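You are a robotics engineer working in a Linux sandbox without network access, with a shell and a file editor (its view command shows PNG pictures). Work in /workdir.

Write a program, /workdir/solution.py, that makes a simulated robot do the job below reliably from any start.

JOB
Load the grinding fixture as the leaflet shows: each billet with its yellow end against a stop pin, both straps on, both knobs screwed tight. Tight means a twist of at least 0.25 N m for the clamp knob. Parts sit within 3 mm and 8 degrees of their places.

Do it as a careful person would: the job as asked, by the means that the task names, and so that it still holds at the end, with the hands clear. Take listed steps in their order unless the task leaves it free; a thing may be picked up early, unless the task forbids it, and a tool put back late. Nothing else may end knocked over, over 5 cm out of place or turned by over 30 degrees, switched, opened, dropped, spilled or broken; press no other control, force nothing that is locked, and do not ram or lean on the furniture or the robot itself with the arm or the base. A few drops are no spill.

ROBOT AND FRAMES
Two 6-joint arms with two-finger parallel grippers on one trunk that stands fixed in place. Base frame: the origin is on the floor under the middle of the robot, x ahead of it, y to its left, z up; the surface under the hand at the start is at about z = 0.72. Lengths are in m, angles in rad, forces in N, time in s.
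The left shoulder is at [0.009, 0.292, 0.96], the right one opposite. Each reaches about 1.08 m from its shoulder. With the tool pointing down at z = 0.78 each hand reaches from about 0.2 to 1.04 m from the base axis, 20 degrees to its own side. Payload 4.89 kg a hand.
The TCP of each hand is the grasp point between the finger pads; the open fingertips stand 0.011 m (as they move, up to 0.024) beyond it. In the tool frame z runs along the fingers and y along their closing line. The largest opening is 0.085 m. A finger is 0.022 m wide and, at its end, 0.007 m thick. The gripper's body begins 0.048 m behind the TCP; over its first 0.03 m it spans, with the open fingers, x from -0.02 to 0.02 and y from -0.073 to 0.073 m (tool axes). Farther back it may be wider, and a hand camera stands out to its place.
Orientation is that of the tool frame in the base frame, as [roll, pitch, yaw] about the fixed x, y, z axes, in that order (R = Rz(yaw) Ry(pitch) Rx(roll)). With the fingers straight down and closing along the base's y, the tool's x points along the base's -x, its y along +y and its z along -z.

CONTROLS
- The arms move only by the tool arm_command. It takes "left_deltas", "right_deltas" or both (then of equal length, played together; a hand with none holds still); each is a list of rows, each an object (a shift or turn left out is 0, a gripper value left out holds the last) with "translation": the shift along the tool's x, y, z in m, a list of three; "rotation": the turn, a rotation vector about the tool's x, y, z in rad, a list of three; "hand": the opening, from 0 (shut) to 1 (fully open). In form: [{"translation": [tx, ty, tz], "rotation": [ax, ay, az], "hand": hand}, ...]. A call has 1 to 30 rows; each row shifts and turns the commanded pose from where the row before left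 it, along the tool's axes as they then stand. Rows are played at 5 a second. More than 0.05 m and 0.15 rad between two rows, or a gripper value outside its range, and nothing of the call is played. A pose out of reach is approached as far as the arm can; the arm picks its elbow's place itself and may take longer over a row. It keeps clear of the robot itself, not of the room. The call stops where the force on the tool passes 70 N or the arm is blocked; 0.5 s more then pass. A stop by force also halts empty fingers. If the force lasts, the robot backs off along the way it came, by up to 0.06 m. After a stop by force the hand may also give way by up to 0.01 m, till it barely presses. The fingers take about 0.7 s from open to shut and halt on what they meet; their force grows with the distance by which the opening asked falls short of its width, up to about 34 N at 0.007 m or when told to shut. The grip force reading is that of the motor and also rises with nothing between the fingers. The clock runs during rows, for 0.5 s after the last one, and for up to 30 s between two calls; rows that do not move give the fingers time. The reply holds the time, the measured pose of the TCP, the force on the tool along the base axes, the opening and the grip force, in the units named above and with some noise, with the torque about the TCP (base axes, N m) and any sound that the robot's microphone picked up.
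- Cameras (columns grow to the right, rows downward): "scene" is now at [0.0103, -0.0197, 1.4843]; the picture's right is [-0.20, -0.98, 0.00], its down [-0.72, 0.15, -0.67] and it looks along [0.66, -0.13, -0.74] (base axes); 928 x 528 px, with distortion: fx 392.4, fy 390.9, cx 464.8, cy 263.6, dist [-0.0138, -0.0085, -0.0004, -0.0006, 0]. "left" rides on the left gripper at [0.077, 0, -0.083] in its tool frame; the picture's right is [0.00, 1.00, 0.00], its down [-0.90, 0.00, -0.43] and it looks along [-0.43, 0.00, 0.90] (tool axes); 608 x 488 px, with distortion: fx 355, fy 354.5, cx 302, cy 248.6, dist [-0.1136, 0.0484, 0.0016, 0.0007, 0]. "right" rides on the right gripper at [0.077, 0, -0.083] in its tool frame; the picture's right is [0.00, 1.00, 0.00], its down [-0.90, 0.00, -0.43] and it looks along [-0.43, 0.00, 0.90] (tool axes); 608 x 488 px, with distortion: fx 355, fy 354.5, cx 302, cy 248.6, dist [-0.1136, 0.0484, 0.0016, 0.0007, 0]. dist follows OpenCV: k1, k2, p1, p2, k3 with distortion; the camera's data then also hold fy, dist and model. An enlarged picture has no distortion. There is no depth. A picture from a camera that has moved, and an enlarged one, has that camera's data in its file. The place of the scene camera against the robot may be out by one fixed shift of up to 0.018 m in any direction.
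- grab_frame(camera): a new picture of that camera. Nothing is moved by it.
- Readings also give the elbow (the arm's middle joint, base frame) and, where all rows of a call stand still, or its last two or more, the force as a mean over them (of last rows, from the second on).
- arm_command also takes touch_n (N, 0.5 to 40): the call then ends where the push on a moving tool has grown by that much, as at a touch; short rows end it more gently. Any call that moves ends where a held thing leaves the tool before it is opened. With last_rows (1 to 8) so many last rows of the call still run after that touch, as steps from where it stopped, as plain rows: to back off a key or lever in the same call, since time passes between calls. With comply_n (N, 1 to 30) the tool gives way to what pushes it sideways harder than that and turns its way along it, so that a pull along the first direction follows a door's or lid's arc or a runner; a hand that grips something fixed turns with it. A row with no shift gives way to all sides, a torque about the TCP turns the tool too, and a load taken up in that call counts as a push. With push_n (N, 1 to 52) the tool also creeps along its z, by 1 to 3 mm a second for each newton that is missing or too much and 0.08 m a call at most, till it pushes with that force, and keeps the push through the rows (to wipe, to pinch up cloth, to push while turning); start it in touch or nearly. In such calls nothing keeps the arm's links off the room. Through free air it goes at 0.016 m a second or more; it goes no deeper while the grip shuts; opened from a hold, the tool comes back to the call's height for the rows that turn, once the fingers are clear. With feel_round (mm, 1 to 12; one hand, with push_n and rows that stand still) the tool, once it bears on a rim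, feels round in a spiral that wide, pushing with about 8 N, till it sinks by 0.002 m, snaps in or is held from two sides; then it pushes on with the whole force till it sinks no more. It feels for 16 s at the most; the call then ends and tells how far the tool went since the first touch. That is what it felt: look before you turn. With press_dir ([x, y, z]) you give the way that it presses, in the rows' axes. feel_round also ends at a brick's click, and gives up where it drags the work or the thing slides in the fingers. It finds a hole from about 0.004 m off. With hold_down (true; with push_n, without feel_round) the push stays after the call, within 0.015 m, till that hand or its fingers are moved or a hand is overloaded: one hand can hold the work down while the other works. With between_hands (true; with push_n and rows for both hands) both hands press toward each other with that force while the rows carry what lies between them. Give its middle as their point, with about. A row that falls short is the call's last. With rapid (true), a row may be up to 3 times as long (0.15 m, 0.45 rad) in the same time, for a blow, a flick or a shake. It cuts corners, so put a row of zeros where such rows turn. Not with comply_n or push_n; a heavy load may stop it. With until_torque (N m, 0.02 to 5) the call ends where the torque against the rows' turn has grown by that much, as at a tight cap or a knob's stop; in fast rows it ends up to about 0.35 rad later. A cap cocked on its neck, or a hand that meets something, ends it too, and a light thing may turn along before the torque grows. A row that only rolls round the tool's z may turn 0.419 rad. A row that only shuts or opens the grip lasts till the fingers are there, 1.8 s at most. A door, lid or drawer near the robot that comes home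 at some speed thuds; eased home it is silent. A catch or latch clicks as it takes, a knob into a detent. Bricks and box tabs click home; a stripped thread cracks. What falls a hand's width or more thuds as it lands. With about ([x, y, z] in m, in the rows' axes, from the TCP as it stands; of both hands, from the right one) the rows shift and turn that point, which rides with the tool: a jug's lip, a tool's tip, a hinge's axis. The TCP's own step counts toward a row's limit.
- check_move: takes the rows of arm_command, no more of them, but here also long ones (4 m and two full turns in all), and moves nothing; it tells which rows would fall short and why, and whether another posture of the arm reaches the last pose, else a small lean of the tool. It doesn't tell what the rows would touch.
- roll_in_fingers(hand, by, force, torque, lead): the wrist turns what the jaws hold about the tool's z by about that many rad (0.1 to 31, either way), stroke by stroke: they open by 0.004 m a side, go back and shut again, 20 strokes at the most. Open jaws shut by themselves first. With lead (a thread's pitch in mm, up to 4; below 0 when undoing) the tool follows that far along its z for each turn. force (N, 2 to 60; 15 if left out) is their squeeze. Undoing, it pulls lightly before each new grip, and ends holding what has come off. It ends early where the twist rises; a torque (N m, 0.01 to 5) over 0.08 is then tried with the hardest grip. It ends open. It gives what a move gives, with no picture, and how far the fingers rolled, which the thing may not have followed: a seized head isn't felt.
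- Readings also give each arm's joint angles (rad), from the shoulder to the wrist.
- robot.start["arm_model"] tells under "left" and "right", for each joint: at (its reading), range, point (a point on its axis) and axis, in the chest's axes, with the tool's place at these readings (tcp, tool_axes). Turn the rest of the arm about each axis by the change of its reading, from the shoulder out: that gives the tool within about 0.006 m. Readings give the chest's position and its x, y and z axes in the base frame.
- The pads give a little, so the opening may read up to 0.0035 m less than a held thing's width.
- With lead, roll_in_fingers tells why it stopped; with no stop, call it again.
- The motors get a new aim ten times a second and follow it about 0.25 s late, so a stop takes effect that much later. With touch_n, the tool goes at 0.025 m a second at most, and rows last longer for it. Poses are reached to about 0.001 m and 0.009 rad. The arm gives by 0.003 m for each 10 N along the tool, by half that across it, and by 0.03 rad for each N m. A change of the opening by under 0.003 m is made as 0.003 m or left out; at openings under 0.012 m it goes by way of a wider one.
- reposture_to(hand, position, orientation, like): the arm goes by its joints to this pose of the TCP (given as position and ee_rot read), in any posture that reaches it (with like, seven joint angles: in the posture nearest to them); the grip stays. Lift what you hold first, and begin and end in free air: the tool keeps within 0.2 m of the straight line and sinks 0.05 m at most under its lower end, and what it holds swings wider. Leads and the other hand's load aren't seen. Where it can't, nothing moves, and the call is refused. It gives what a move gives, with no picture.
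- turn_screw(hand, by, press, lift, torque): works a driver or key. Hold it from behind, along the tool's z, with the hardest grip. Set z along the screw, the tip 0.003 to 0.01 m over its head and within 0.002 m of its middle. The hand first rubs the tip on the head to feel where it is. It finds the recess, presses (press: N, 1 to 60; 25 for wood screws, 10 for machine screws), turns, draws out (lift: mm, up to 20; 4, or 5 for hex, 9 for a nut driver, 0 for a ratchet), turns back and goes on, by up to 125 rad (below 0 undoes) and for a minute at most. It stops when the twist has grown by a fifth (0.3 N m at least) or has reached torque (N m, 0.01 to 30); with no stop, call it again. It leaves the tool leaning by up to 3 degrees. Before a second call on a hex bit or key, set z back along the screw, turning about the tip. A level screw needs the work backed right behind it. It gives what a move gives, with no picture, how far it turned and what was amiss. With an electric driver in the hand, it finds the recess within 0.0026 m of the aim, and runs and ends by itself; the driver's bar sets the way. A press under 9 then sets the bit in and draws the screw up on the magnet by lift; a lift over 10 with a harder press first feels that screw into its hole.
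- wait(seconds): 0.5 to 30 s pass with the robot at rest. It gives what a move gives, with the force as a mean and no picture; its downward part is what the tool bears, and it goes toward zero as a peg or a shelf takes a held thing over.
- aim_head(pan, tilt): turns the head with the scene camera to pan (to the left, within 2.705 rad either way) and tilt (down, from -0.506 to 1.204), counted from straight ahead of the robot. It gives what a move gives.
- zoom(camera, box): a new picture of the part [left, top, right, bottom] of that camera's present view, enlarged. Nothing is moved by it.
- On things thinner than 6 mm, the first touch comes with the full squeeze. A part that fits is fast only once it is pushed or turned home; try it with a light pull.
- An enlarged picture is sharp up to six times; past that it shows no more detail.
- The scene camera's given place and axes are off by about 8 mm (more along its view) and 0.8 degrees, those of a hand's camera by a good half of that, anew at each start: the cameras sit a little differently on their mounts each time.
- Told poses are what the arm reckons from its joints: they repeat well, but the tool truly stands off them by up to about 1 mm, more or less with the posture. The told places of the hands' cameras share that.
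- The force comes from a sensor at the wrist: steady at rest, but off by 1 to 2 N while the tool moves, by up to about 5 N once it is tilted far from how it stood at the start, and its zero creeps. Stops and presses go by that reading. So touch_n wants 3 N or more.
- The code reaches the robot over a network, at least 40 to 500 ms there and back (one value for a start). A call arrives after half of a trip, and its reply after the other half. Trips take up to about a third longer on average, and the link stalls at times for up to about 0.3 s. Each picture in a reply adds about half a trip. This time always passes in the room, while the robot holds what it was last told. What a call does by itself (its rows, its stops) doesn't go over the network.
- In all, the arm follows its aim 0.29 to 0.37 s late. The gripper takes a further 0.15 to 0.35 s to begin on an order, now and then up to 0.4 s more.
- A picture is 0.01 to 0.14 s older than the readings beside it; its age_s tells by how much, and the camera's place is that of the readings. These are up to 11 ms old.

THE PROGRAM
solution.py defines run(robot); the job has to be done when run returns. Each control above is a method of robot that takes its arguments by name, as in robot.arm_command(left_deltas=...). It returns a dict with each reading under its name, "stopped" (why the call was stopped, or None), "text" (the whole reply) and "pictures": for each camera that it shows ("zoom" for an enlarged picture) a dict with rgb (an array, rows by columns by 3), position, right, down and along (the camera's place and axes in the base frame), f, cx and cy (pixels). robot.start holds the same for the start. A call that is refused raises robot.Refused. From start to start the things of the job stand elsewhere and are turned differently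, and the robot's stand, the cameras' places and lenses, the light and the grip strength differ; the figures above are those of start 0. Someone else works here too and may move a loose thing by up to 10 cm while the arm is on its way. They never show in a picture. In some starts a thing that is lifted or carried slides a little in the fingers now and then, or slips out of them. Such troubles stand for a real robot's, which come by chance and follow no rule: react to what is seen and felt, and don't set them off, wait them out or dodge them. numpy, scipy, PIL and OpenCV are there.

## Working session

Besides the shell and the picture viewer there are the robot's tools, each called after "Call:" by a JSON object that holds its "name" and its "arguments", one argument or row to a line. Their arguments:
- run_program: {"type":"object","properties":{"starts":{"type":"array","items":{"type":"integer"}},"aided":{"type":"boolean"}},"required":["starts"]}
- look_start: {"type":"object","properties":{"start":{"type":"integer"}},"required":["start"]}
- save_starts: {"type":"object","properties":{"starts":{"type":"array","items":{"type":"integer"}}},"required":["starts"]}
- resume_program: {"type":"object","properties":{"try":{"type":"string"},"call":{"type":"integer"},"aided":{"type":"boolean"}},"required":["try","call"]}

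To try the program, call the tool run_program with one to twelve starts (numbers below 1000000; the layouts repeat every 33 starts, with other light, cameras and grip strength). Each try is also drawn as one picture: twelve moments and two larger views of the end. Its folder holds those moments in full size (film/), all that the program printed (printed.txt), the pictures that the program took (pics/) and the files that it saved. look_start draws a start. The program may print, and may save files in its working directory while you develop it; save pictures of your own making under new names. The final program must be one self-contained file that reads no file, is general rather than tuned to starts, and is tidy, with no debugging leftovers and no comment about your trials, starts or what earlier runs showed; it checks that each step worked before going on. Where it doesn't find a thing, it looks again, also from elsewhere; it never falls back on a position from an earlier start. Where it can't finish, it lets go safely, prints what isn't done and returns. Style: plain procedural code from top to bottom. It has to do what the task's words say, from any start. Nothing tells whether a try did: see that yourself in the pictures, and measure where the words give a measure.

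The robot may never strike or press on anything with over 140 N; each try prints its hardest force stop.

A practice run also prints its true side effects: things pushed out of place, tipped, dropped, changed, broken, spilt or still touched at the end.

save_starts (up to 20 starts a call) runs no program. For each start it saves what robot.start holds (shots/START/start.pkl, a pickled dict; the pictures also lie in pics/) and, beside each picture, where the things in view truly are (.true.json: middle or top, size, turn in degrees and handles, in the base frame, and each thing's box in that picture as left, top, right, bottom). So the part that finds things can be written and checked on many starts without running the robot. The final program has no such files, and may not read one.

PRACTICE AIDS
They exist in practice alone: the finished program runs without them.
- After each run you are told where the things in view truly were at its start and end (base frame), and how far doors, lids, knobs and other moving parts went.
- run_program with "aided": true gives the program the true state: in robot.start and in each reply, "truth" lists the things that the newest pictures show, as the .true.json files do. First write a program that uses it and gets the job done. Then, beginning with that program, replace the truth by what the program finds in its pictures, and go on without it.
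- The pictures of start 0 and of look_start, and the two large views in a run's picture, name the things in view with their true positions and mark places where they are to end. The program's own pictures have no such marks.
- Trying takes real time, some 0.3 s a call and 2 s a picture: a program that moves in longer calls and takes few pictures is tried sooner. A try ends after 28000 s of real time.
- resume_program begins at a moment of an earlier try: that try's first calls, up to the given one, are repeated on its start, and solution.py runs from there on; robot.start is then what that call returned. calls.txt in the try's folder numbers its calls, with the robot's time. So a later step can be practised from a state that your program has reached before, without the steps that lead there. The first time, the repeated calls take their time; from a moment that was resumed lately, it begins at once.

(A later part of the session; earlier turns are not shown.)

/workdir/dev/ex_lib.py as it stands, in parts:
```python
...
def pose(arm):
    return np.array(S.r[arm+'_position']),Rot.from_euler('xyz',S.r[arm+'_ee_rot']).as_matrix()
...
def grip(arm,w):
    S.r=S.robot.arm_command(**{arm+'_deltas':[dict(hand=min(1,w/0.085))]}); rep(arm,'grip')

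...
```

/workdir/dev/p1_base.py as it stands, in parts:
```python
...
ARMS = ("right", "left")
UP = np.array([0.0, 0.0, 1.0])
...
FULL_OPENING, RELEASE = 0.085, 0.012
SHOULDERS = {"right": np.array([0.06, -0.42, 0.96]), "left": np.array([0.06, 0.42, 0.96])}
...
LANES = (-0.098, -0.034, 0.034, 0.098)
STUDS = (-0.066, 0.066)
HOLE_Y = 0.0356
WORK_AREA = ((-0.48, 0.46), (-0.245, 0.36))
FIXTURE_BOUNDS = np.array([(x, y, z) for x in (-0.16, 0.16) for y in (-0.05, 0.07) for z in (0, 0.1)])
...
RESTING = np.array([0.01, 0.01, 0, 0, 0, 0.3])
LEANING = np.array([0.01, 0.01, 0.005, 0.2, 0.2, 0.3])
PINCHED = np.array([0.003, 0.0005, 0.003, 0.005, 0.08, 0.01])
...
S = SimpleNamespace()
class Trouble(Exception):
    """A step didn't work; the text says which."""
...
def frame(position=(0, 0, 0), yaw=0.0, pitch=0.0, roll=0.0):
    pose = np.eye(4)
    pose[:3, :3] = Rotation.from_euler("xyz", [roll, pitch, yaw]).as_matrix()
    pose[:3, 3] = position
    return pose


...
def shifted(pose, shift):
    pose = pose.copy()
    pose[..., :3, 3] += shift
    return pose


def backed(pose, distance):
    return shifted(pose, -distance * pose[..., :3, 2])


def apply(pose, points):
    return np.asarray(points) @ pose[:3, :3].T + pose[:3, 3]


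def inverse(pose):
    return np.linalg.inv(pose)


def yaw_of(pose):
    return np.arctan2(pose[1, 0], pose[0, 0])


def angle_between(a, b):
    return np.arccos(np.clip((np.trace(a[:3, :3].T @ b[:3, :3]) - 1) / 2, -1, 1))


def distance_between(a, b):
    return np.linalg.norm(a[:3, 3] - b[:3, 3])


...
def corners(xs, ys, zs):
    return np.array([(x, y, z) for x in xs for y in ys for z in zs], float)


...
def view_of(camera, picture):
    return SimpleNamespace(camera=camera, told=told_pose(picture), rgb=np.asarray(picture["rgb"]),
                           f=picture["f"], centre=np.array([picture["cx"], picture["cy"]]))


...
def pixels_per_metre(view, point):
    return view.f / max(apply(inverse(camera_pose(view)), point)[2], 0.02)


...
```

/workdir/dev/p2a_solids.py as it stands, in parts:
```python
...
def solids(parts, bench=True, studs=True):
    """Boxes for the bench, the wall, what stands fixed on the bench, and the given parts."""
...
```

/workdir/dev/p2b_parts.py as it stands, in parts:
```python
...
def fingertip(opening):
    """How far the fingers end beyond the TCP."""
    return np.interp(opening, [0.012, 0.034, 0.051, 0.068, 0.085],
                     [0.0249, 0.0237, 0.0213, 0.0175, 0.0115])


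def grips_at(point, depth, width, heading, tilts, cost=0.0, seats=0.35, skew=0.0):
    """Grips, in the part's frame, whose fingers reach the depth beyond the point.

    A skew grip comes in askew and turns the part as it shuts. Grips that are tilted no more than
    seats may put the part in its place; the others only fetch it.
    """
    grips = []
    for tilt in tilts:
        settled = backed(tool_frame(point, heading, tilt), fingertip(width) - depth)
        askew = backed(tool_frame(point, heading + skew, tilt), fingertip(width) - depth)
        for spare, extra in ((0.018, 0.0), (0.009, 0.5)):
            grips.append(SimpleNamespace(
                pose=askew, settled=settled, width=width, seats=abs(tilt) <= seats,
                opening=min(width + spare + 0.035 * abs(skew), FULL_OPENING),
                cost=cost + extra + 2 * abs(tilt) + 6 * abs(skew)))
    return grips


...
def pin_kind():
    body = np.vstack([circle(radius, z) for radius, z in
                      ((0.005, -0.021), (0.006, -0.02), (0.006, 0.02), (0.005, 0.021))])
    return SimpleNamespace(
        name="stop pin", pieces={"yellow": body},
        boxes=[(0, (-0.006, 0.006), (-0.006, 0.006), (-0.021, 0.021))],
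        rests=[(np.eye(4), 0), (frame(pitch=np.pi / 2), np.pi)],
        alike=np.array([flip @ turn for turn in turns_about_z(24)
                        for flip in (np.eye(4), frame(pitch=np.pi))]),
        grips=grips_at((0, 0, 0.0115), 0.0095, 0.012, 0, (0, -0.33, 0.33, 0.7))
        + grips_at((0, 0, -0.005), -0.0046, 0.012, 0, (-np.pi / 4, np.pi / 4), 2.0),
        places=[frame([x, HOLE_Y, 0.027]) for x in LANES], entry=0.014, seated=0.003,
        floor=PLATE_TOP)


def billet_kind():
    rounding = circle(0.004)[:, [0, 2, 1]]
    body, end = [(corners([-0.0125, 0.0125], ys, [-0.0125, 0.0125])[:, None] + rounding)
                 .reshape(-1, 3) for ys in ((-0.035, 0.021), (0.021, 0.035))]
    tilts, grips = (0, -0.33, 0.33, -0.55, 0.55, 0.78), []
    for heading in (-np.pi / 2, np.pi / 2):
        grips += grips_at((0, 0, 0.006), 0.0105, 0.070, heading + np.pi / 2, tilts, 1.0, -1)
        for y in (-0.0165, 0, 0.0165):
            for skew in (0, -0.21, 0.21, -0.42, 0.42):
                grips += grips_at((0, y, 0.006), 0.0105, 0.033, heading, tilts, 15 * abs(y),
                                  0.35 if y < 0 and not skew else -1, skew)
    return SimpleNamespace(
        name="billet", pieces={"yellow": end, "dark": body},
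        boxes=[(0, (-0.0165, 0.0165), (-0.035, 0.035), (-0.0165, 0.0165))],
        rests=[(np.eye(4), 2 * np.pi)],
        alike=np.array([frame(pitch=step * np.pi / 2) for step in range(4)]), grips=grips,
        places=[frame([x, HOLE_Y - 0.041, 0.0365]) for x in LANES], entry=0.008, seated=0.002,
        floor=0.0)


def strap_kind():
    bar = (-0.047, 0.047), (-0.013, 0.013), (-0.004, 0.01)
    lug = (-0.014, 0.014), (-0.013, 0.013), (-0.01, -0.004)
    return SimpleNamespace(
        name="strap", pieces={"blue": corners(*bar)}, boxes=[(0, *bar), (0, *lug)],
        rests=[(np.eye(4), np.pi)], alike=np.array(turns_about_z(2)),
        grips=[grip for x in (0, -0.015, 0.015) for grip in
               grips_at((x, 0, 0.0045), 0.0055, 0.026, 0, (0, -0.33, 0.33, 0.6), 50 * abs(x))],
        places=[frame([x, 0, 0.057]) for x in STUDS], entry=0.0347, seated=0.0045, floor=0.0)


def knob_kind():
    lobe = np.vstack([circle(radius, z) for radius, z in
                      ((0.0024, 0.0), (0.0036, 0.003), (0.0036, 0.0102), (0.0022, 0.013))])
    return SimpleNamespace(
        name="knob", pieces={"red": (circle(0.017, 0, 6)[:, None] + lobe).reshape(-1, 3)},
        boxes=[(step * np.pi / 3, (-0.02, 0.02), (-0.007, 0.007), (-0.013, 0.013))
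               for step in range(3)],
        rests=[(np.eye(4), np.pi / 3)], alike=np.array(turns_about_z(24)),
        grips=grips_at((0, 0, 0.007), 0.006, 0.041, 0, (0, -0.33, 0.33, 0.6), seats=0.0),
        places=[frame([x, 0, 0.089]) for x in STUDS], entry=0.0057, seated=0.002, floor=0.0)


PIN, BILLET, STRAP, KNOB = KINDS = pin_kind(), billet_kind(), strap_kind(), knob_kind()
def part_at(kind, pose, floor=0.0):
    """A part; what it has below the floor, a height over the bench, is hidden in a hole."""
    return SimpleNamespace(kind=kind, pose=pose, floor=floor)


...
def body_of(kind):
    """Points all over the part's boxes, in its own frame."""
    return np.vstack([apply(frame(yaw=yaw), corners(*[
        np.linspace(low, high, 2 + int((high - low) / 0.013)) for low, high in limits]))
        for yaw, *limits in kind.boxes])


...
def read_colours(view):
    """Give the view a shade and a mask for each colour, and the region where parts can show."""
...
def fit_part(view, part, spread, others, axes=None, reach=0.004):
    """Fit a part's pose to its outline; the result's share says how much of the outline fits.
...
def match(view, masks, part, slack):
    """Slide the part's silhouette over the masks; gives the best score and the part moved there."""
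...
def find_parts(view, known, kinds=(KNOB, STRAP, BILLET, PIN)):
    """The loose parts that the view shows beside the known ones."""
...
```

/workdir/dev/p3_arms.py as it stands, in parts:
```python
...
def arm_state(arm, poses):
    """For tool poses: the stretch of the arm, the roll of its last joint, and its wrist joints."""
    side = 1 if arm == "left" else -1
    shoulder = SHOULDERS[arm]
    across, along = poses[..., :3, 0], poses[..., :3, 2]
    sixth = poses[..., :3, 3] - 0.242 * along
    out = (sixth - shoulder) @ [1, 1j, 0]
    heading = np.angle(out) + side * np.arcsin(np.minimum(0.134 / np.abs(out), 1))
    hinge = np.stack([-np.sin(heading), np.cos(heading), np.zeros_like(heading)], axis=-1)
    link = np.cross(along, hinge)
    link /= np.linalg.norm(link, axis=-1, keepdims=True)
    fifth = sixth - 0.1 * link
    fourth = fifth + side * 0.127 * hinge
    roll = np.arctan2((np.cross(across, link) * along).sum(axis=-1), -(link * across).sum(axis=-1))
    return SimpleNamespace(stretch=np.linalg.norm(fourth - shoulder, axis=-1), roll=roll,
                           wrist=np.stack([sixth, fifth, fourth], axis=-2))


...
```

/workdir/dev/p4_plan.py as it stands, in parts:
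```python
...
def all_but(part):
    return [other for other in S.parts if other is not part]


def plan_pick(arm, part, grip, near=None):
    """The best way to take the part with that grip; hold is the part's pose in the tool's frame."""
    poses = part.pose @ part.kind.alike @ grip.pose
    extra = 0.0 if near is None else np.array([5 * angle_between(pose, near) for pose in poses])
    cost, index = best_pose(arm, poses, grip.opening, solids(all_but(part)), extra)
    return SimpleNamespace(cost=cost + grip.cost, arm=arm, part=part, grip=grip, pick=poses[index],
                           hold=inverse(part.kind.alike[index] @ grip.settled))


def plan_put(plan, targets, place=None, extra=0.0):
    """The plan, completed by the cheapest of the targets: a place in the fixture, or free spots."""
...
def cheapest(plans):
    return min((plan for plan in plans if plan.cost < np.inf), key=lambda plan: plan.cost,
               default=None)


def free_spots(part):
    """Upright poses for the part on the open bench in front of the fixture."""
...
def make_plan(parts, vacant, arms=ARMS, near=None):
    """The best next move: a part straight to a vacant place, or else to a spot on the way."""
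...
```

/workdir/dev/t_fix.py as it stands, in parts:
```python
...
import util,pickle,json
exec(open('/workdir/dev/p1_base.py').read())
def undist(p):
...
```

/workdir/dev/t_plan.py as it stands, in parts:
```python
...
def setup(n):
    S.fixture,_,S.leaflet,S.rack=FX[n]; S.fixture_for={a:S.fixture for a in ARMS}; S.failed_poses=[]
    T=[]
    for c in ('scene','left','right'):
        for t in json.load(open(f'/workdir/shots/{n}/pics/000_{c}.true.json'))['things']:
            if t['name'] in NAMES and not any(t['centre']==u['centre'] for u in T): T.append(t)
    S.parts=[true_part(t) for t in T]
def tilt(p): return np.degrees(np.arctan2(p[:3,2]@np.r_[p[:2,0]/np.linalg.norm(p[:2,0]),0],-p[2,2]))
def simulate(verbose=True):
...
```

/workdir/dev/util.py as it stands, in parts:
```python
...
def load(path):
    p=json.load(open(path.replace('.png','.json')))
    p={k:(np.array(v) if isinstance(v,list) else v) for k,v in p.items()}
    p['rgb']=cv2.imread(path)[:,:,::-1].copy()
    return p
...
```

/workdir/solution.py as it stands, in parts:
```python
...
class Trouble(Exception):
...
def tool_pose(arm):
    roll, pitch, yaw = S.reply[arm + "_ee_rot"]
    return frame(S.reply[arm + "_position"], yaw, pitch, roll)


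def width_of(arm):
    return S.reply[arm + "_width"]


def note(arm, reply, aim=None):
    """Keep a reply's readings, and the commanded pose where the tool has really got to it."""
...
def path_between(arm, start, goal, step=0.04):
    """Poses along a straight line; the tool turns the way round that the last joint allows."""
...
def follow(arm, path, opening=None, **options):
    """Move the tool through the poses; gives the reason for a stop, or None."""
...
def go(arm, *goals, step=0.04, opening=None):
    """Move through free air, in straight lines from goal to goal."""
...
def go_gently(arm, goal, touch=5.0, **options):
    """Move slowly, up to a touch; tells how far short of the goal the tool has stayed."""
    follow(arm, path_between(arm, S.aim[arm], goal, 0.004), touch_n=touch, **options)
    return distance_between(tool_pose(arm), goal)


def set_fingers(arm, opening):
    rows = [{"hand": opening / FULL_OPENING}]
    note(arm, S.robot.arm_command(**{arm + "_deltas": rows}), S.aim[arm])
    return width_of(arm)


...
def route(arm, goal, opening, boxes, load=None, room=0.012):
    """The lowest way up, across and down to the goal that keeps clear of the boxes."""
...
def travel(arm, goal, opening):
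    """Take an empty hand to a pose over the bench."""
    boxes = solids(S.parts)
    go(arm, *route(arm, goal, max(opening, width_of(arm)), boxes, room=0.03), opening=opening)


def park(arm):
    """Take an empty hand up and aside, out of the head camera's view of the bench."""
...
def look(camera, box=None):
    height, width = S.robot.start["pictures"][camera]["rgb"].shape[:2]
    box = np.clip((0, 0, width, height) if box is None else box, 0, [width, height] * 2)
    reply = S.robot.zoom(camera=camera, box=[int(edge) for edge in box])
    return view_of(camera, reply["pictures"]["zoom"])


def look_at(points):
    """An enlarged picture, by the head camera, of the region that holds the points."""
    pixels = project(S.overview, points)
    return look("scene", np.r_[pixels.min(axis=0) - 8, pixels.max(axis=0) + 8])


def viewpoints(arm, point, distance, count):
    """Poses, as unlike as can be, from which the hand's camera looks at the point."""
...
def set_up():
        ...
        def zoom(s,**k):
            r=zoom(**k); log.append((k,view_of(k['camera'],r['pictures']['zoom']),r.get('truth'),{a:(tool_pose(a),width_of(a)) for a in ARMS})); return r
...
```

```bash
cd /workdir/dev
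cat > /tmp/t.py <<'E'
__name__='x'
exec(open('/workdir/dev/t_plan.py').read())
rows=[]
for n in range(20):
    setup(n)
    d=[(min(np.linalg.norm((p.pose[:3,3]-SHOULDERS[a])[:2]) for a in ARMS),p) for p in S.parts]
    dd,p=max(d,key=lambda x:x[0]); rows.append((round(dd,3),n,p.kind.name,p.pose[:2,3],round(np.linalg.norm(p.pose[:2,3]),3),S.fixture[:2,3].round(2),apply(inverse(S.fixture),p.pose[:3,3])[:2].round(2)))
for r in sorted(rows,key=lambda r:-r[0]): print(*r)
for n,xy in ((2,(1.043,0.025)),(19,(1.103,0.251))):
    setup(n); p=[p for p in S.parts if np.linalg.norm(p.pose[:2,3]-xy)<0.01][0]; S.parts=[p]
    for tl in (0.78,0.95,1.1):
        r=[]
        for sk in (0,0.21,0.42,0.63,0.8):
            G=[g for h in (-np.pi/2,np.pi/2) for y in (-0.02,0.02) for s in (-sk,sk) for g in grips_at((0,y,0.006),0.0105,0.033,h,[tl],0,0,s)]
            P=np.array([p.pose@g.pose for g in G]); r.append(min(arm_state(a,P).stretch.min() for a in ARMS))
        print(n,tl,np.array(r))
E
python /tmp/t.py
```

```text
1.059 2 billet [1.043 0.025] 1.043 [ 0.81 -0.02] [-0.2   0.14]
1.057 19 billet [1.103 0.251] 1.131 [0.84 0.09] [-0.3   0.07]
1.056 0 billet [1.06  0.082] 1.063 [ 0.77 -0.12] [-0.35  0.07]
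1.035 11 billet [1.087 0.293] 1.126 [0.8  0.12] [-0.33  0.08]
1.035 18 billet [1.07  0.194] 1.087 [0.79 0.02] [-0.32  0.07]
1.032 4 billet [1.07  0.209] 1.09 [0.81 0.13] [-0.24  0.13]
1.024 17 billet [1.056 0.183] 1.072 [0.75 0.03] [-0.32  0.11]
1.023 6 billet [1.041 0.129] 1.049 [ 0.81 -0.02] [-0.27  0.06]
1.016 8 billet [1.043 0.163] 1.056 [0.68 0.09] [-0.3   0.21]
1.007 15 billet [1.035 0.167] 1.048 [0.7  0.09] [-0.29  0.18]
1.005 5 billet [1.009 0.088] 1.013 [0.76 0.03] [-0.21  0.13]
1.0 3 billet [ 0.972 -0.009] 0.972 [ 0.8  -0.04] [-0.14  0.1 ]
0.981 10 billet [0.999 0.137] 1.008 [0.78 0.14] [-0.15  0.15]
0.959 13 billet [1.006 0.26 ] 1.039 [0.7  0.09] [-0.34  0.1 ]
0.957 1 billet [1.007 0.285] 1.047 [0.72 0.05] [-0.37  0.04]
0.953 14 billet [0.971 0.139] 0.981 [0.77 0.03] [-0.22  0.07]
0.88 9 stop pin [ 0.873 -0.084] 0.877 [0.78 0.11] [0.19 0.09]
0.88 12 stop pin [ 0.873 -0.084] 0.877 [0.78 0.11] [0.19 0.09]
0.88 16 stop pin [ 0.873 -0.084] 0.877 [0.77 0.1 ] [0.18 0.11]
0.829 7 billet [0.862 0.212] 0.888 [0.75 0.06] [-0.15  0.11]
2 0.78 [0.859  0.834  0.815  0.8018 0.7957]
2 0.95 [0.8536 0.8286 0.8092 0.7948 0.7878]
2 1.1 [0.8553 0.8335 0.8141 0.7982 0.79  ]
19 0.78 [0.8635 0.8371 0.8168 0.8023 0.795 ]
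19 0.95 [0.8583 0.8317 0.8112 0.7955 0.7872]
19 1.1 [0.8591 0.8361 0.8163 0.7994 0.7898]
```

```bash
cd /workdir/dev
python - <<'E'
s=open('p2b_parts.py').read()
a=s.index('    tilts, grips = (0, -0.33'); b=s.index('    return SimpleNamespace(\n        name="billet"')
s=s[:a]+'''    tilts, grips = (0, -0.33, 0.33, -0.55, 0.55, 0.78, 0.95), []
    for heading in (-np.pi / 2, np.pi / 2):
        grips += grips_at((0, 0, 0.006), 0.0105, 0.070, heading + np.pi / 2, tilts, 1.0, -1)
        grips += grips_at((0, 0, 0.006), 0.0105, 0.033, heading, tilts, 0.0, -1)
        for y in (-0.0165, 0.0165):
            grips += grips_at((0, y, 0.006), 0.0105, 0.033, heading, tilts, 0.25,
                              0.35 if y < 0 else -1)
            for skew in np.outer([0.2, 0.4, 0.6, 0.8], [-1, 1]).ravel():
                grips += grips_at((0, y, 0.006), 0.0105, 0.033, heading, tilts[3:], 0.25, -1, skew)
'''+s[b:]
s=s.replace('''        for spare, extra in ((0.018, 0.0), (0.009, 0.5)):
''','''        span = width / np.cos(skew) + 0.03 * np.tan(abs(skew))
        for spare, extra in ((0.018, 0.0), (0.009, 0.5)):
''').replace('min(width + spare + 0.035 * abs(skew), FULL_OPENING)','min(span + spare, FULL_OPENING)')
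open('p2b_parts.py','w').write(s)
s=open('p3_arms.py').read()
s=s.replace('wrist=np.stack([sixth, fifth, fourth], axis=-2))','wrist=np.stack([sixth, fifth, fourth, 0.8 * fourth + 0.2 * shoulder], -2))')
open('p3_arms.py','w').write(s)
s=open('p4_plan.py').read()
s=s.replace('< -0.64','< -0.55').replace(', near=None','').replace(', near)',')').replace('''    extra = 0.0 if near is None else np.array([5 * angle_between(pose, near) for pose in poses])
''','').replace('solids(all_but(part)), extra)','solids(all_but(part)))')
open('p4_plan.py','w').write(s)
E
cat > /tmp/t.py <<'E'
__name__='x'
exec(open('/workdir/dev/t_plan.py').read())
for n in (0,2,19):
    setup(n); out,tm=simulate(); print(n,tm,*out)
for n,xy in ((2,(1.043,0.025)),(19,(1.103,0.251))):
    setup(n); p=[p for p in S.parts if np.linalg.norm(p.pose[:2,3]-xy)<0.01][0]; S.parts=[p]
    for yaw in np.radians(np.arange(0,180,15)):
        p.pose=frame(p.pose[:3,3],yaw); t=time.time(); q=make_plan([p],[0])
        print(n,round(np.degrees(yaw)),'%.1fs'%(time.time()-t),None if q is None else (q.arm,round(q.cost,1),round(tilt(q.pick)),q.grip.width,round(q.grip.opening,3),round(np.degrees(angle_between(q.grip.pose,q.grip.settled))),arm_state(q.arm,q.pick).stretch.round(3)))
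E
python /tmp/t.py
```

```text
Traceback (most recent call last):
  File "/tmp/t.py", line 4, in <module>
    setup(n); out,tm=simulate(); print(n,tm,*out)
                     ~~~~~~~~^^
  File "<string>", line 18, in simulate
  File "/workdir/dev/p4_plan.py", line 85, in make_plan
    picks = [plan_pick(arm, part, grip) for part in parts for arm in arms
             ~~~~~~~~~^^^^^^^^^^^^^^^^^
  File "/workdir/dev/p4_plan.py", line 36, in plan_pick
    extra = 0.0 if near is None else np.array([5 * angle_between(pose) for pose in poses])
                   ^^^^
NameError: name 'near' is not defined
```

```bash
cd /workdir/dev
sed -i '/extra = 0.0 if near is None/d' p4_plan.py; python /tmp/t.py
```

```text
0 1.3602228164672852 pR0:-0(0.2) pR1:0(0.2) pR2:-0(0.2) pR3:-0(0.2) lL3:-0(0.8) lL2:0(1.1) lLs:-32(3.4) lL1:-0(0.8) lLs:54(6.3) lR0:0(1.0) rR0:0(0.4) rR1:0(0.4) nR0:-0(0.0) nR1:-0(0.1)
2 1.0130012035369873 pR2:-0(0.1) pR3:-0(0.1) pR1:-0(0.3) pR0:-19(0.7) lL3:-0(0.9) lL2:-0(1.2) lLs:-19(2.6) lL0:0(1.4) lLs:45(8.5) lR1:-0(1.2) rR1:-0(0.3) rL0:-0(0.5) nR1:0(0.0) nL0:-0(0.1)
19 1.5757246017456055 pR3:0(0.1) pL2:-0(0.3) pL1:-0(0.5) pL0:-19(0.8) lL3:-0(1.0) lL2:-0(1.0) lLs:-32(4.4) lL1:0(0.9) lLs:45(8.3) lL0:-0(1.0) rR1:0(0.2) rL0:0(0.6) nL1:0(0.0) nL0:-0(0.0)
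2 0 0.6s ('left', np.float64(9.8), 54, 0.033, 0.085, 46, np.float64(0.802))
2 15 0.6s ('left', np.float64(7.5), 54, 0.033, np.float64(0.067), 23, np.float64(0.808))
2 30 0.5s ('left', np.float64(5.8), 45, 0.033, np.float64(0.058), 11, np.float64(0.806))
2 45 0.4s ('left', np.float64(4.4), 45, 0.033, np.float64(0.051), 0, np.float64(0.8))
2 60 0.4s ('left', np.float64(5.5), 45, 0.033, np.float64(0.058), 11, np.float64(0.795))
2 75 0.5s ('left', np.float64(6.6), 45, 0.033, np.float64(0.067), 23, np.float64(0.793))
2 90 0.5s ('left', np.float64(7.8), 45, 0.033, np.float64(0.079), 34, np.float64(0.792))
2 105 0.6s None
2 120 0.5s ('right', np.float64(7.0), 54, 0.033, np.float64(0.058), 11, np.float64(0.806))
2 135 0.5s None
2 150 0.4s ('left', np.float64(5.0), -45, 0.07, 0.085, 0, np.float64(0.805))
2 165 0.6s None
19 0 0.4s ('left', np.float64(5.1), -45, 0.07, 0.085, 0, np.float64(0.805))
19 15 0.6s ('left', np.float64(9.3), 45, 0.033, 0.085, 46, np.float64(0.803))
19 30 0.6s ('left', np.float64(7.0), 45, 0.033, np.float64(0.067), 23, np.float64(0.807))
19 45 0.5s ('left', np.float64(5.6), 45, 0.033, np.float64(0.058), 11, np.float64(0.8))
19 60 0.4s ('left', np.float64(4.3), 45, 0.033, np.float64(0.051), 0, np.float64(0.795))
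19 75 0.4s ('left', np.float64(5.4), 45, 0.033, np.float64(0.058), 11, np.float64(0.791))
19 90 0.5s ('left', np.float64(6.5), 45, 0.033, np.float64(0.067), 23, np.float64(0.789))
19 105 0.3s ('left', np.float64(4.6), 45, 0.033, np.float64(0.051), 0, np.float64(0.805))
19 120 0.6s None
19 135 0.5s None
19 150 0.5s None
19 165 0.4s ('left', np.float64(4.9), -45, 0.07, 0.085, 0, np.float64(0.802))
```

```bash
cd /workdir/dev
sed -i 's/(0, -0.33, 0.33, -0.55, 0.55, 0.78, 0.95), \[\]/(0, -0.33, 0.33, -0.55, 0.55, -0.78, 0.78, 0.95), []/' p2b_parts.py; python /tmp/t.py | cut -c1-200; python - <<'E'
import pickle
d=pickle.load(open('/workdir/shots/0/start.pkl','rb'))
for j in d['arm_model']['left']['joints'] if 'joints' in d['arm_model']['left'] else d['arm_model']['left'].items(): print(j)
E
```

```text
0 1.4503624439239502 pR0:-0(0.2) pR1:0(0.2) pR2:-0(0.2) pR3:-0(0.2) lL3:-0(0.8) lL2:0(1.1) lLs:-45(3.3) lL1:-0(0.8) lLs:54(6.3) lR0:0(1.0) rR0:0(0.4) rR1:0(0.4) nR0:-0(0.0) nR1:-0(0.1)
2 0.9815826416015625 pR2:-0(0.1) pR3:-0(0.1) pR1:-0(0.3) pR0:-19(0.7) lL3:-0(0.9) lL2:-0(1.2) lLs:-19(2.6) lL0:0(1.4) lLs:-45(7.4) lL1:-0(0.8) rR1:-0(0.3) rL0:-0(0.5) nR1:0(0.0) nL0:-0(0.1)
19 1.5917096138000488 pR3:0(0.1) pL2:-0(0.3) pL1:-0(0.5) pL0:-19(0.8) lL3:-0(1.0) lL2:-0(1.0) lLs:-45(3.4) lL1:0(0.9) lLs:-45(7.8) lL0:0(1.3) rR1:0(0.2) rL0:0(0.6) nL1:0(0.0) nL0:-0(0.0)
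2 0 0.7s ('left', np.float64(9.8), 54, 0.033, 0.085, 46, np.float64(0.802))
2 15 0.7s ('left', np.float64(7.5), 54, 0.033, np.float64(0.067), 23, np.float64(0.808))
2 30 0.5s ('left', np.float64(5.6), -45, 0.033, np.float64(0.058), 11, np.float64(0.806))
2 45 0.4s ('left', np.float64(4.2), -45, 0.033, np.float64(0.051), 0, np.float64(0.8))
2 60 0.4s ('left', np.float64(3.8), -45, 0.033, np.float64(0.051), 0, np.float64(0.789))
2 75 0.4s ('left', np.float64(4.4), -45, 0.033, np.float64(0.051), 0, np.float64(0.807))
2 90 0.5s ('left', np.float64(5.9), -45, 0.033, np.float64(0.058), 11, np.float64(0.794))
2 105 0.7s ('left', np.float64(7.8), -45, 0.033, np.float64(0.079), 34, np.float64(0.793))
2 120 0.6s ('right', np.float64(7.0), 54, 0.033, np.float64(0.058), 11, np.float64(0.806))
2 135 0.7s None
2 150 0.4s ('left', np.float64(5.0), -45, 0.07, 0.085, 0, np.float64(0.805))
2 165 0.7s None
19 0 0.4s ('left', np.float64(5.1), -45, 0.07, 0.085, 0, np.float64(0.805))
19 15 0.7s ('left', np.float64(9.0), -45, 0.033, 0.085, 46, np.float64(0.803))
19 30 0.6s ('left', np.float64(6.7), -45, 0.033, np.float64(0.067), 23, np.float64(0.807))
19 45 0.5s ('left', np.float64(5.3), -45, 0.033, np.float64(0.058), 11, np.float64(0.8))
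19 60 0.4s ('left', np.float64(3.9), -45, 0.033, np.float64(0.051), 0, np.float64(0.795))
19 75 0.4s ('left', np.float64(3.6), -45, 0.033, np.float64(0.051), 0, np.float64(0.786))
19 90 0.3s ('left', np.float64(3.6), -45, 0.033, np.float64(0.051), 0, np.float64(0.789))
19 105 0.5s ('left', np.float64(4.2), -45, 0.033, np.float64(0.051), 0, np.float64(0.805))
19 120 0.5s ('left', np.float64(6.3), -45, 0.033, np.float64(0.067), 23, np.float64(0.799))
19 135 0.7s ('left', np.float64(7.8), -45, 0.033, np.float64(0.079), 34, np.float64(0.805))
19 150 0.7s None
19 165 0.4s ('left', np.float64(4.9), -45, 0.07, 0.085, 0, np.float64(0.802))
('at', [0.37943, 0.22969, 0.0, 1.44653, 1.67709, 1.57062, 0.38083])
('range', [[-2.96706, 2.96706], [-1.65806, 1.95477], [0.0, 0.0], [0.03491, 2.86234], [-1.15192, 4.76475], [-2.96706, 2.96706], [-3.05433, 3.05433]])
('point', [[0.06, 0.42, 0.0], [0.0089, 0.2918, 0.0], [0.0089, 0.2918, 0.0], [0.1473, 0.3777, 0.4138], [0.5094, 0.2333, 0.3727], [0.4623, 0.1153, 0.3727], [0.5553, 0.0782, 0.2728]])
('axis', [[0.0, 0.0, -1.0], [0.3704, 0.9289, 0.0], [0.0, 0.0, 0.0], [0.3704, 0.9289, 0.0], [-0.3704, -0.9289, 0.0], [0.9289, -0.3704, 0.001], [-0.0009, 0.0006, 1.0]])
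('slides', [False, False, False, False, False, False, False])
('tcp', [0.5554, 0.0781, 0.1307])
('tool_axes', [[-1.0, -0.0014, -0.0009], [-0.0014, 1.0, -0.0006], [0.0009, -0.0006, -1.0]])
```

```bash
cd /workdir/dev
python - <<'E'
s=open('p2b_parts.py').read()
s=s.replace('''        grips += grips_at((0, 0, 0.006), 0.0105, 0.070, heading + np.pi / 2, tilts, 1.0, -1)
''','''        for skew in (0, -0.2, 0.2):
            grips += grips_at((0, 0, 0.006), 0.0105, 0.07, heading + np.pi / 2, tilts,
                              1 + 15 * abs(skew), -1, skew)
''')
open('p2b_parts.py','w').write(s)
E
cat > p5_job.py <<'E'


# ---------------------------------------------------------------- keeping track of the parts

def part_in_place(view, kind, place):
    """The part that the view shows at that place of the fixture, or None; fits says if it's home."""
    home = S.fixture @ kind.places[place]
    slack = int(0.008 * pixels_per_metre(view, home[:3, 3]))
    score, part = match(view, view.masks, part_at(kind, home, kind.floor), slack)
    if score < 0.3:
        return None
    others = S.placed + [part_at(kind, S.fixture @ pose) for pose in kind.places
                         if pose is not kind.places[place]]
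    if kind in (PIN, KNOB):
        part = fit_part(view, part_at(kind, home, kind.floor), ON_AXIS, others, reach=0.008)
    else:
        part = fit_part(view, part, RESTING, others)
    off = inverse(home) @ part.pose
    part.score, part.off = score, off
    part.fits = (np.hypot(*off[:2, 3]) < kind.play and -0.012 < off[2, 3] < 0.003
                 and (kind in (PIN, KNOB) or abs(yaw_of(off)) < 0.12))
    return part if part.share > 0.45 else None


def survey(kind):
    """Look over the bench with the hands aside; gives the loose parts and the filled places."""
    for arm in ARMS:
        park(arm)
    view = read_colours(look_at(apply(S.fixture, FIXTURE_BOUNDS)))
    seen = {place: part_in_place(view, kind, place) for place in range(len(kind.places))}
    filled = {place: part for place, part in seen.items() if part is not None and part.fits}
    S.parts = S.placed + [part for part in seen.values() if part is not None]
    view = read_colours(look_at(apply(S.fixture, corners(*WORK_AREA, [0]))))
    S.parts += find_parts(view, S.parts, KINDS[::-1][:len(KINDS) - kind.step])
    return [part for part in S.parts if part.kind is kind
            and not any(part is home for home in filled.values())], filled


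def search(kind):
    """Look for loose parts of that kind with the hand cameras, where the head may not see."""
    for x, y in ((0, 0.09), (0.25, 0.1), (-0.25, 0.1), (0, -0.1), (0.3, -0.1), (-0.3, -0.1)):
        for arm in ARMS if x > 0 else ARMS[::-1]:
            for pose in viewpoints(arm, apply(S.fixture, [x, y, 0]), 0.32, 2):
                travel(arm, pose, FULL_OPENING)
                found = find_parts(read_colours(look(arm)), S.parts, [kind])
                found = [part for part in found if part.share > 0.7]
                if found:
                    S.parts += found
                    park(arm)
                    return found
            park(arm)
    return []


def measure(arm, part):
    """Measure the part from close by; it may have been moved since it was last seen."""
    view, others = read_colours(look(arm)), all_but(part)
    seen = fit_part(view, part, RESTING, others)
    if seen.share < 0.75 or distance_between(seen.pose, part.pose) > 0.005:
        seen = min(find_parts(view, others, [part.kind]), default=None,
                   key=lambda found: distance_between(found.pose, part.pose))
    if seen is None or distance_between(seen.pose, part.pose) > 0.03:
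        raise Trouble(f"a {part.kind.name} is no longer where it was")
    S.parts = others + [seen]
    return seen


def measure_hold(plan):
    """Look at the part in the fingers, where it may have slid."""
    view = read_colours(look(plan.arm))
    pads = backed(view.tool, 0.01 - fingertip(plan.grip.width))
    expected = part_at(plan.part.kind, view.tool @ plan.hold)
    seen = fit_part(view, expected, PINCHED, all_but(plan.part), pads)
    if seen.share > 0.6 and (distance_between(seen.pose, expected.pose) > 0.0012
                             or angle_between(seen.pose, expected.pose) > 0.035):
        plan.hold = inverse(view.tool) @ seen.pose
    return seen


# ---------------------------------------------------------------- handling one part

def is_held(plan):
    return abs(width_of(plan.arm) - plan.grip.width) < 0.004


def check_held(plan):
    if not is_held(plan):
        raise Trouble(f"the {plan.part.kind.name} isn't in the fingers")


def reach_for(plan, replan):
    """Bring the open fingers round the part; replan gives a new plan if it stands otherwise."""
    for _ in range(3):
        travel(plan.arm, backed(plan.pick, 0.07), plan.grip.opening)
        part = measure(plan.arm, plan.part)
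        pick = part.pose @ inverse(plan.part.pose) @ plan.pick
        if distance_between(pick, plan.pick) < 0.005 and angle_between(pick, plan.pick) < 0.1:
            plan.part = part
            go(plan.arm, backed(pick, 0.03))
            if go_gently(plan.arm, pick, 4.0) > 0.003:
                raise Trouble(f"the fingers met something on the way to a {part.kind.name}")
            return
        changed = replan(part)
        if changed is None:
            break
        vars(plan).update(vars(changed))
    raise Trouble(f"no grip was found on a {plan.part.kind.name}")


def goal_of(plan, y=0.0, z=0.0):
    """The tool's pose that puts the part at its target, shifted along the fixture's y and z."""
    return shifted(plan.target @ inverse(plan.hold), S.fixture[:3, :3] @ [0, y, z])


def height_of(plan):
    return tool_pose(plan.arm)[2, 3] - goal_of(plan)[2, 3]


def carry(plan, goal):
    """Lift the part and take it to the goal, no higher than it has to go."""
    load = apply(plan.hold, body_of(plan.part.kind))
    lift, *onward = route(plan.arm, goal, plan.grip.width, solids(all_but(plan.part)), load, 0.01)
    go(plan.arm, lift, step=0.015)
    check_held(plan)
    go(plan.arm, *onward, step=0.025)
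    check_held(plan)


def lower(plan, y=0.0):
    """Lower the part to its place, feeling round for the way in if it lands on a rim."""
    kind = plan.part.kind
    go(plan.arm, goal_of(plan, y, kind.entry + 0.005))
    go_gently(plan.arm, goal_of(plan, y, -0.004), 4.0)
    check_held(plan)
    if height_of(plan) > kind.seated:
        down = -S.aim[plan.arm][2, :3]
        follow(plan.arm, [S.aim[plan.arm]] * 3, push_n=9, feel_round=4, press_dir=down.tolist())
        check_held(plan)
    return height_of(plan) < kind.seated


def slide_to_pin(plan):
    """Ease the billet off the plate, slide it along its lane to the pin, and set it down."""
    go(plan.arm, shifted(S.aim[plan.arm], 0.0015 * UP))
    follow(plan.arm, path_between(plan.arm, S.aim[plan.arm],
                                  shifted(S.aim[plan.arm], 0.012 * S.fixture[:3, 1]), 0.001),
           touch_n=5.0)
    go_gently(plan.arm, shifted(S.aim[plan.arm], -0.004 * UP), 4.0)


def put_in_place(plan):
    kind = plan.part.kind
    y = -0.004 if kind is BILLET else 0.0
    carry(plan, goal_of(plan, -0.08 if kind is BILLET else 0.0, kind.entry + 0.014))
    for _ in range(3):
        measure_hold(plan)
        go(plan.arm, goal_of(plan, y, kind.entry + 0.014), step=0.02)
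        if lower(plan, y):
            if kind is BILLET:
                slide_to_pin(plan)
            return
        go(plan.arm, shifted(S.aim[plan.arm], UP * (kind.entry + 0.014 - height_of(plan))), step=0.01)
    raise Trouble(f"the {kind.name} didn't go into its place")


def put_on_bench(plan):
    carry(plan, goal_of(plan, z=0.02))
    measure_hold(plan)
    go(plan.arm, goal_of(plan, z=0.01))
    go_gently(plan.arm, goal_of(plan, z=-0.015), 4.0)


def screw_down(arm, place):
    """Turn the knob between the fingers down its stud until it is tight."""
    for _ in range(5):
        stopped = note(arm, S.robot.roll_in_fingers(hand=arm, by=25, torque=TIGHT, lead=PITCH))
        if stopped and "torque asked for" in stopped:
            S.tight.add(place)
            return
        if stopped:
            break
    raise Trouble(f"a knob didn't come tight ({stopped})")


def let_go(arm):
    """Open the fingers a little and draw the hand back along them."""
    set_fingers(arm, min(width_of(arm) + RELEASE, FULL_OPENING))
    go(arm, backed(S.aim[arm], 0.045), step=0.015)


def move_part(plan, vacant):
    """Carry out the plan. A part that won't go into its place is set down on the bench."""
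    arm, lifted = plan.arm, False
    try:
        reach_for(plan, lambda part: make_plan([part], vacant, [arm]))
        set_fingers(arm, 0.0)
        check_held(plan)
        lifted = True
        (put_on_bench if plan.place is None else put_in_place)(plan)
        lifted = False
        if plan.part.kind is KNOB and plan.place is not None:
            screw_down(arm, plan.place)
    except Trouble as trouble:
        print("Trying again:", trouble)
        S.failed_poses.append(goal_of(plan) if lifted else plan.pick)
        if lifted and is_held(plan):
            spots = free_spots(plan.part)
            put_on_bench(plan_put(plan, spots, None,
                                  np.linalg.norm(spots[:, :3, 3] - plan.target[:3, 3], axis=1)))
    finally:
        let_go(arm)


def tighten(knob, place):
    """Take hold again of a knob that is on its stud, but not yet tight."""
    def replan(part, arms=ARMS):
        return cheapest(plan_pick(arm, part, grip) for arm in arms for grip in KNOB.grips
                        if grip.seats)

    plan = replan(knob)
    if plan is None:
        raise Trouble("a knob on its stud is out of reach")
    try:
        reach_for(plan, lambda part: replan(part, [plan.arm]))
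        screw_down(plan.arm, place)
    finally:
        let_go(plan.arm)


# ---------------------------------------------------------------- the job

def load(kind):
    """Fill the places of one kind, and look after each move whether it has worked."""
    for _ in range(3 * len(kind.places) + 8):
        try:
            loose, filled = survey(kind)
            vacant = [place for place in range(len(kind.places)) if place not in filled]
            slack = [place for place in filled if kind is KNOB and place not in S.tight]
            if slack:
                tighten(filled[slack[0]], slack[0])
            elif vacant:
                plan = make_plan(loose, vacant) or make_plan(search(kind), vacant)
                if plan is None:
                    raise Trouble(f"no {kind.name} was found within reach")
                move_part(plan, vacant)
            else:
                S.placed += filled.values()
                return
        except Trouble as trouble:
            print("Trying again:", trouble)
    raise Trouble(f"not every {kind.name} is in its place")


def run(robot):
    S.robot, S.reply, S.fixture, S.fixture_for = robot, robot.start, None, {}
    S.aim = {arm: tool_pose(arm) for arm in ARMS}
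    S.mount = {camera: np.zeros(6) for camera in ARMS + ("scene",)}
    S.parts, S.placed, S.failed_poses, S.tight = [], [], [], set()
    to_do = list(KINDS)
    try:
        set_up()
        while to_do:
            load(to_do[0])
            to_do.pop(0)
        print("The fixture is loaded and both knobs are tight.")
    except (Trouble, robot.Refused) as trouble:
        print(f"Stopped: {trouble}. Not done:", ", ".join(kind.name + "s" for kind in to_do))
E
python - <<'E'
s=open('/workdir/dev/p2b_parts.py').read()
s=s.replace('name="stop pin", ','name="stop pin", step=0, play=0.003, ').replace('name="billet", ','name="billet", step=1, play=0.0028, ').replace('name="strap", ','name="strap", step=2, play=0.0035, ').replace('name="knob", ','name="knob", step=3, play=0.004, ')
open('/workdir/dev/p2b_parts.py','w').write(s)
s=open('/workdir/dev/p1_base.py').read()
s=s.replace('''LEANING = np''','''ON_AXIS = np.array([0.0005, 0.0005, 0.01, 0, 0, 0.3])
LEANING = np''').replace('''STUDS = (-0.066, 0.066)
''','''STUDS = (-0.066, 0.066)
PITCH, TIGHT = 1.5, 0.45
''')
open('/workdir/dev/p1_base.py','w').write(s)
E
cat > x_debug.py <<'E'


import pickle,time,os
_run=run
def run(robot):
    t0=time.time(); log=[]; tr=open('trace.txt','w')
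    def T(*a): print('%7.1f'%S.reply['time_s'],*a,file=tr,flush=True)
    def r4(x): return np.round(np.asarray(x,float),4).tolist()
    def fx(p): return r4(apply(inverse(S.fixture),p)) if S.fixture is not None else r4(p)
    NM={'stop pin':'stop pin','short billet':'billet','clamp strap':'strap','clamp knob':'knob'}
    ctx=['']; cnt=[0]; last=[None]
    class R:
        Refused=robot.Refused
        start=robot.start
        def __getattr__(s,n):
            f=getattr(robot,n)
            def g(**k):
                r=f(**k); cnt[0]+=1
                if n=='zoom':
                    v=view_of(k['camera'],r['pictures']['zoom']); rgb=v.rgb; v.rgb=cv2.imencode('.png',rgb)[1]
                    last[0]=r.get('truth')
                    log.append(dict(k=k,view=v,truth=r.get('truth'),hands={a:(tool_pose(a),width_of(a)) for a in ARMS},ctx=ctx[0],call=cnt[0],t=S.reply['time_s'],
                        parts=[(p.kind.name,p.pose,p.floor) for p in S.parts],placed=[(p.kind.name,p.pose,p.floor) for p in S.placed],extra=ctx[1:]))
                    T('  #%d zoom[%d]'%(cnt[0],len(log)-1),k['camera'],ctx[0])
                elif n!='aim_head':
                    a=k.get('hand') or [x for x in ARMS if x+'_deltas' in k][0]
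                    extra=[l for l in r['text'].split('\n') if l and not l.startswith(('left','right','chest','head','time','stopped','truth'))]
                    T('  #%d'%cnt[0],n[:4],a[0],len(k.get(a+'_deltas',[])),{x:y for x,y in k.items() if x in('touch_n','push_n','by')} or '',fx(r[a+'_position']),'F',r[a+'_ft_force'],'w',r[a+'_width'],(r['stopped'] or '')[:110],str(extra)[:200] if extra else '')
                return r
            return g
    def true_near(part):
        c=[t for t in (last[0] or []) if NM.get(t['name'])==part.kind.name]
        if not c: return ''
        t=min(c,key=lambda t:np.linalg.norm(np.array(t['centre'])-part.pose[:3,3]))
        return 'err %s yaw %s/%.0f tilt %s/%.0f'%(np.round((part.pose[:3,3]-t['centre'])*1000,1).tolist(),t['yaw'],np.degrees(yaw_of(part.pose)),t['tilt'],np.degrees(np.arccos(min(1,abs(part.pose[2,2])))))
    def dp(p): return 'None' if p is None else '%s %s z%.2f sh %.2f sc %.2f %s'%(p.kind.name,fx(p.pose[:3,3]),p.pose[2,2],getattr(p,'share',0),getattr(p,'score',0),true_near(p))
    def wrap(name,after=None,before=None):
        f=globals()[name]
        def g(*a,**k):
            old=ctx[:]; ctx[:]=[name]+(before(*a) or [] if before else [])
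            try: r=f(*a,**k)
            except Trouble as e: T('TROUBLE in',name,e); raise
            finally: ctx[:]=old
            if after: after(r,*a)
            return r
        globals()[name]=g
    def dplan(p,*a):
        T('PLAN',None if p is None else (p.arm,p.part.kind.name,fx(p.part.pose[:3,3]),'->',p.place,fx(p.target[:3,3]),'cost %.1f'%p.cost,'tilt %.0f'%np.degrees(np.arccos(-p.pick[2,2])),'skew %.0f'%np.degrees(angle_between(p.grip.pose,p.grip.settled)),'open %.3f'%p.grip.opening,'stretch %.3f'%arm_state(p.arm,p.pick).stretch))
    wrap('make_plan',dplan)
    wrap('part_in_place',lambda r,v,k,i: r is not None and T('  place',i,dp(r),'off',r4(r.off[:3,3]),r.fits))
    wrap('survey',lambda r,k:T('SURVEY',k.name,'filled',list(r[1]),'parts',len(S.parts),'loose',*['\n           '+dp(p) for p in r[0]]))
    wrap('measure',lambda r,a,p:T('  measure',dp(r),'moved %.4f'%distance_between(r.pose,p.pose)),lambda a,p:[p.kind.name,p.pose])
    wrap('measure_hold',lambda r,p:T('  hold',dp(r),'vs hold',r4((inverse(tool_pose(p.arm))@r.pose-ctx_hold[0])[:3,3]),'%.1f deg'%np.degrees(angle_between(inverse(tool_pose(p.arm))@r.pose,ctx_hold[0]))),
         lambda p:(ctx_hold.__setitem__(0,p.hold),[p.part.kind.name,p.hold,p.part.pose,p.grip.width])[1])
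    ctx_hold=[None]
    wrap('lower',lambda r,p,*a:T('  lower',r,'height %.4f'%height_of(p),'xy',r4(S.fixture[:3,:3].T@(tool_pose(p.arm)-goal_of(p))[:3,3])))
    wrap('search',lambda r,k:T('SEARCH',*map(dp,r)))
    wrap('set_up',lambda r:T('SETUP',r4(S.fixture[:3,3]),r4(S.fixture_for['left'][:3,3]),r4([yaw_of(S.fixture),yaw_of(S.fixture_for['left'])])))
    for n in ('reach_for','carry','put_in_place','screw_down','let_go','tighten'): wrap(n)
    try: _run(R())
    finally:
        pickle.dump((log,{k:v for k,v in vars(S).items() if k in('fixture','fixture_for','mount','leaflet','rack','overview')}),open('log.pkl','wb'))
        print('end sim %.0f real %.0f calls %d'%(S.reply['time_s'],time.time()-t0,cnt[0]))
E
cat > build.sh <<'E'
#!/bin/sh
cd /workdir/dev; cat p[0-9]*.py $1 > /workdir/solution.py; python -m pyflakes /workdir/solution.py 2>/dev/null; python -c "import ast;ast.parse(open('/workdir/solution.py').read())"; wc -l /workdir/solution.py
E
chmod +x build.sh; ./build.sh x_debug.py
```

```text
1316 /workdir/solution.py
```

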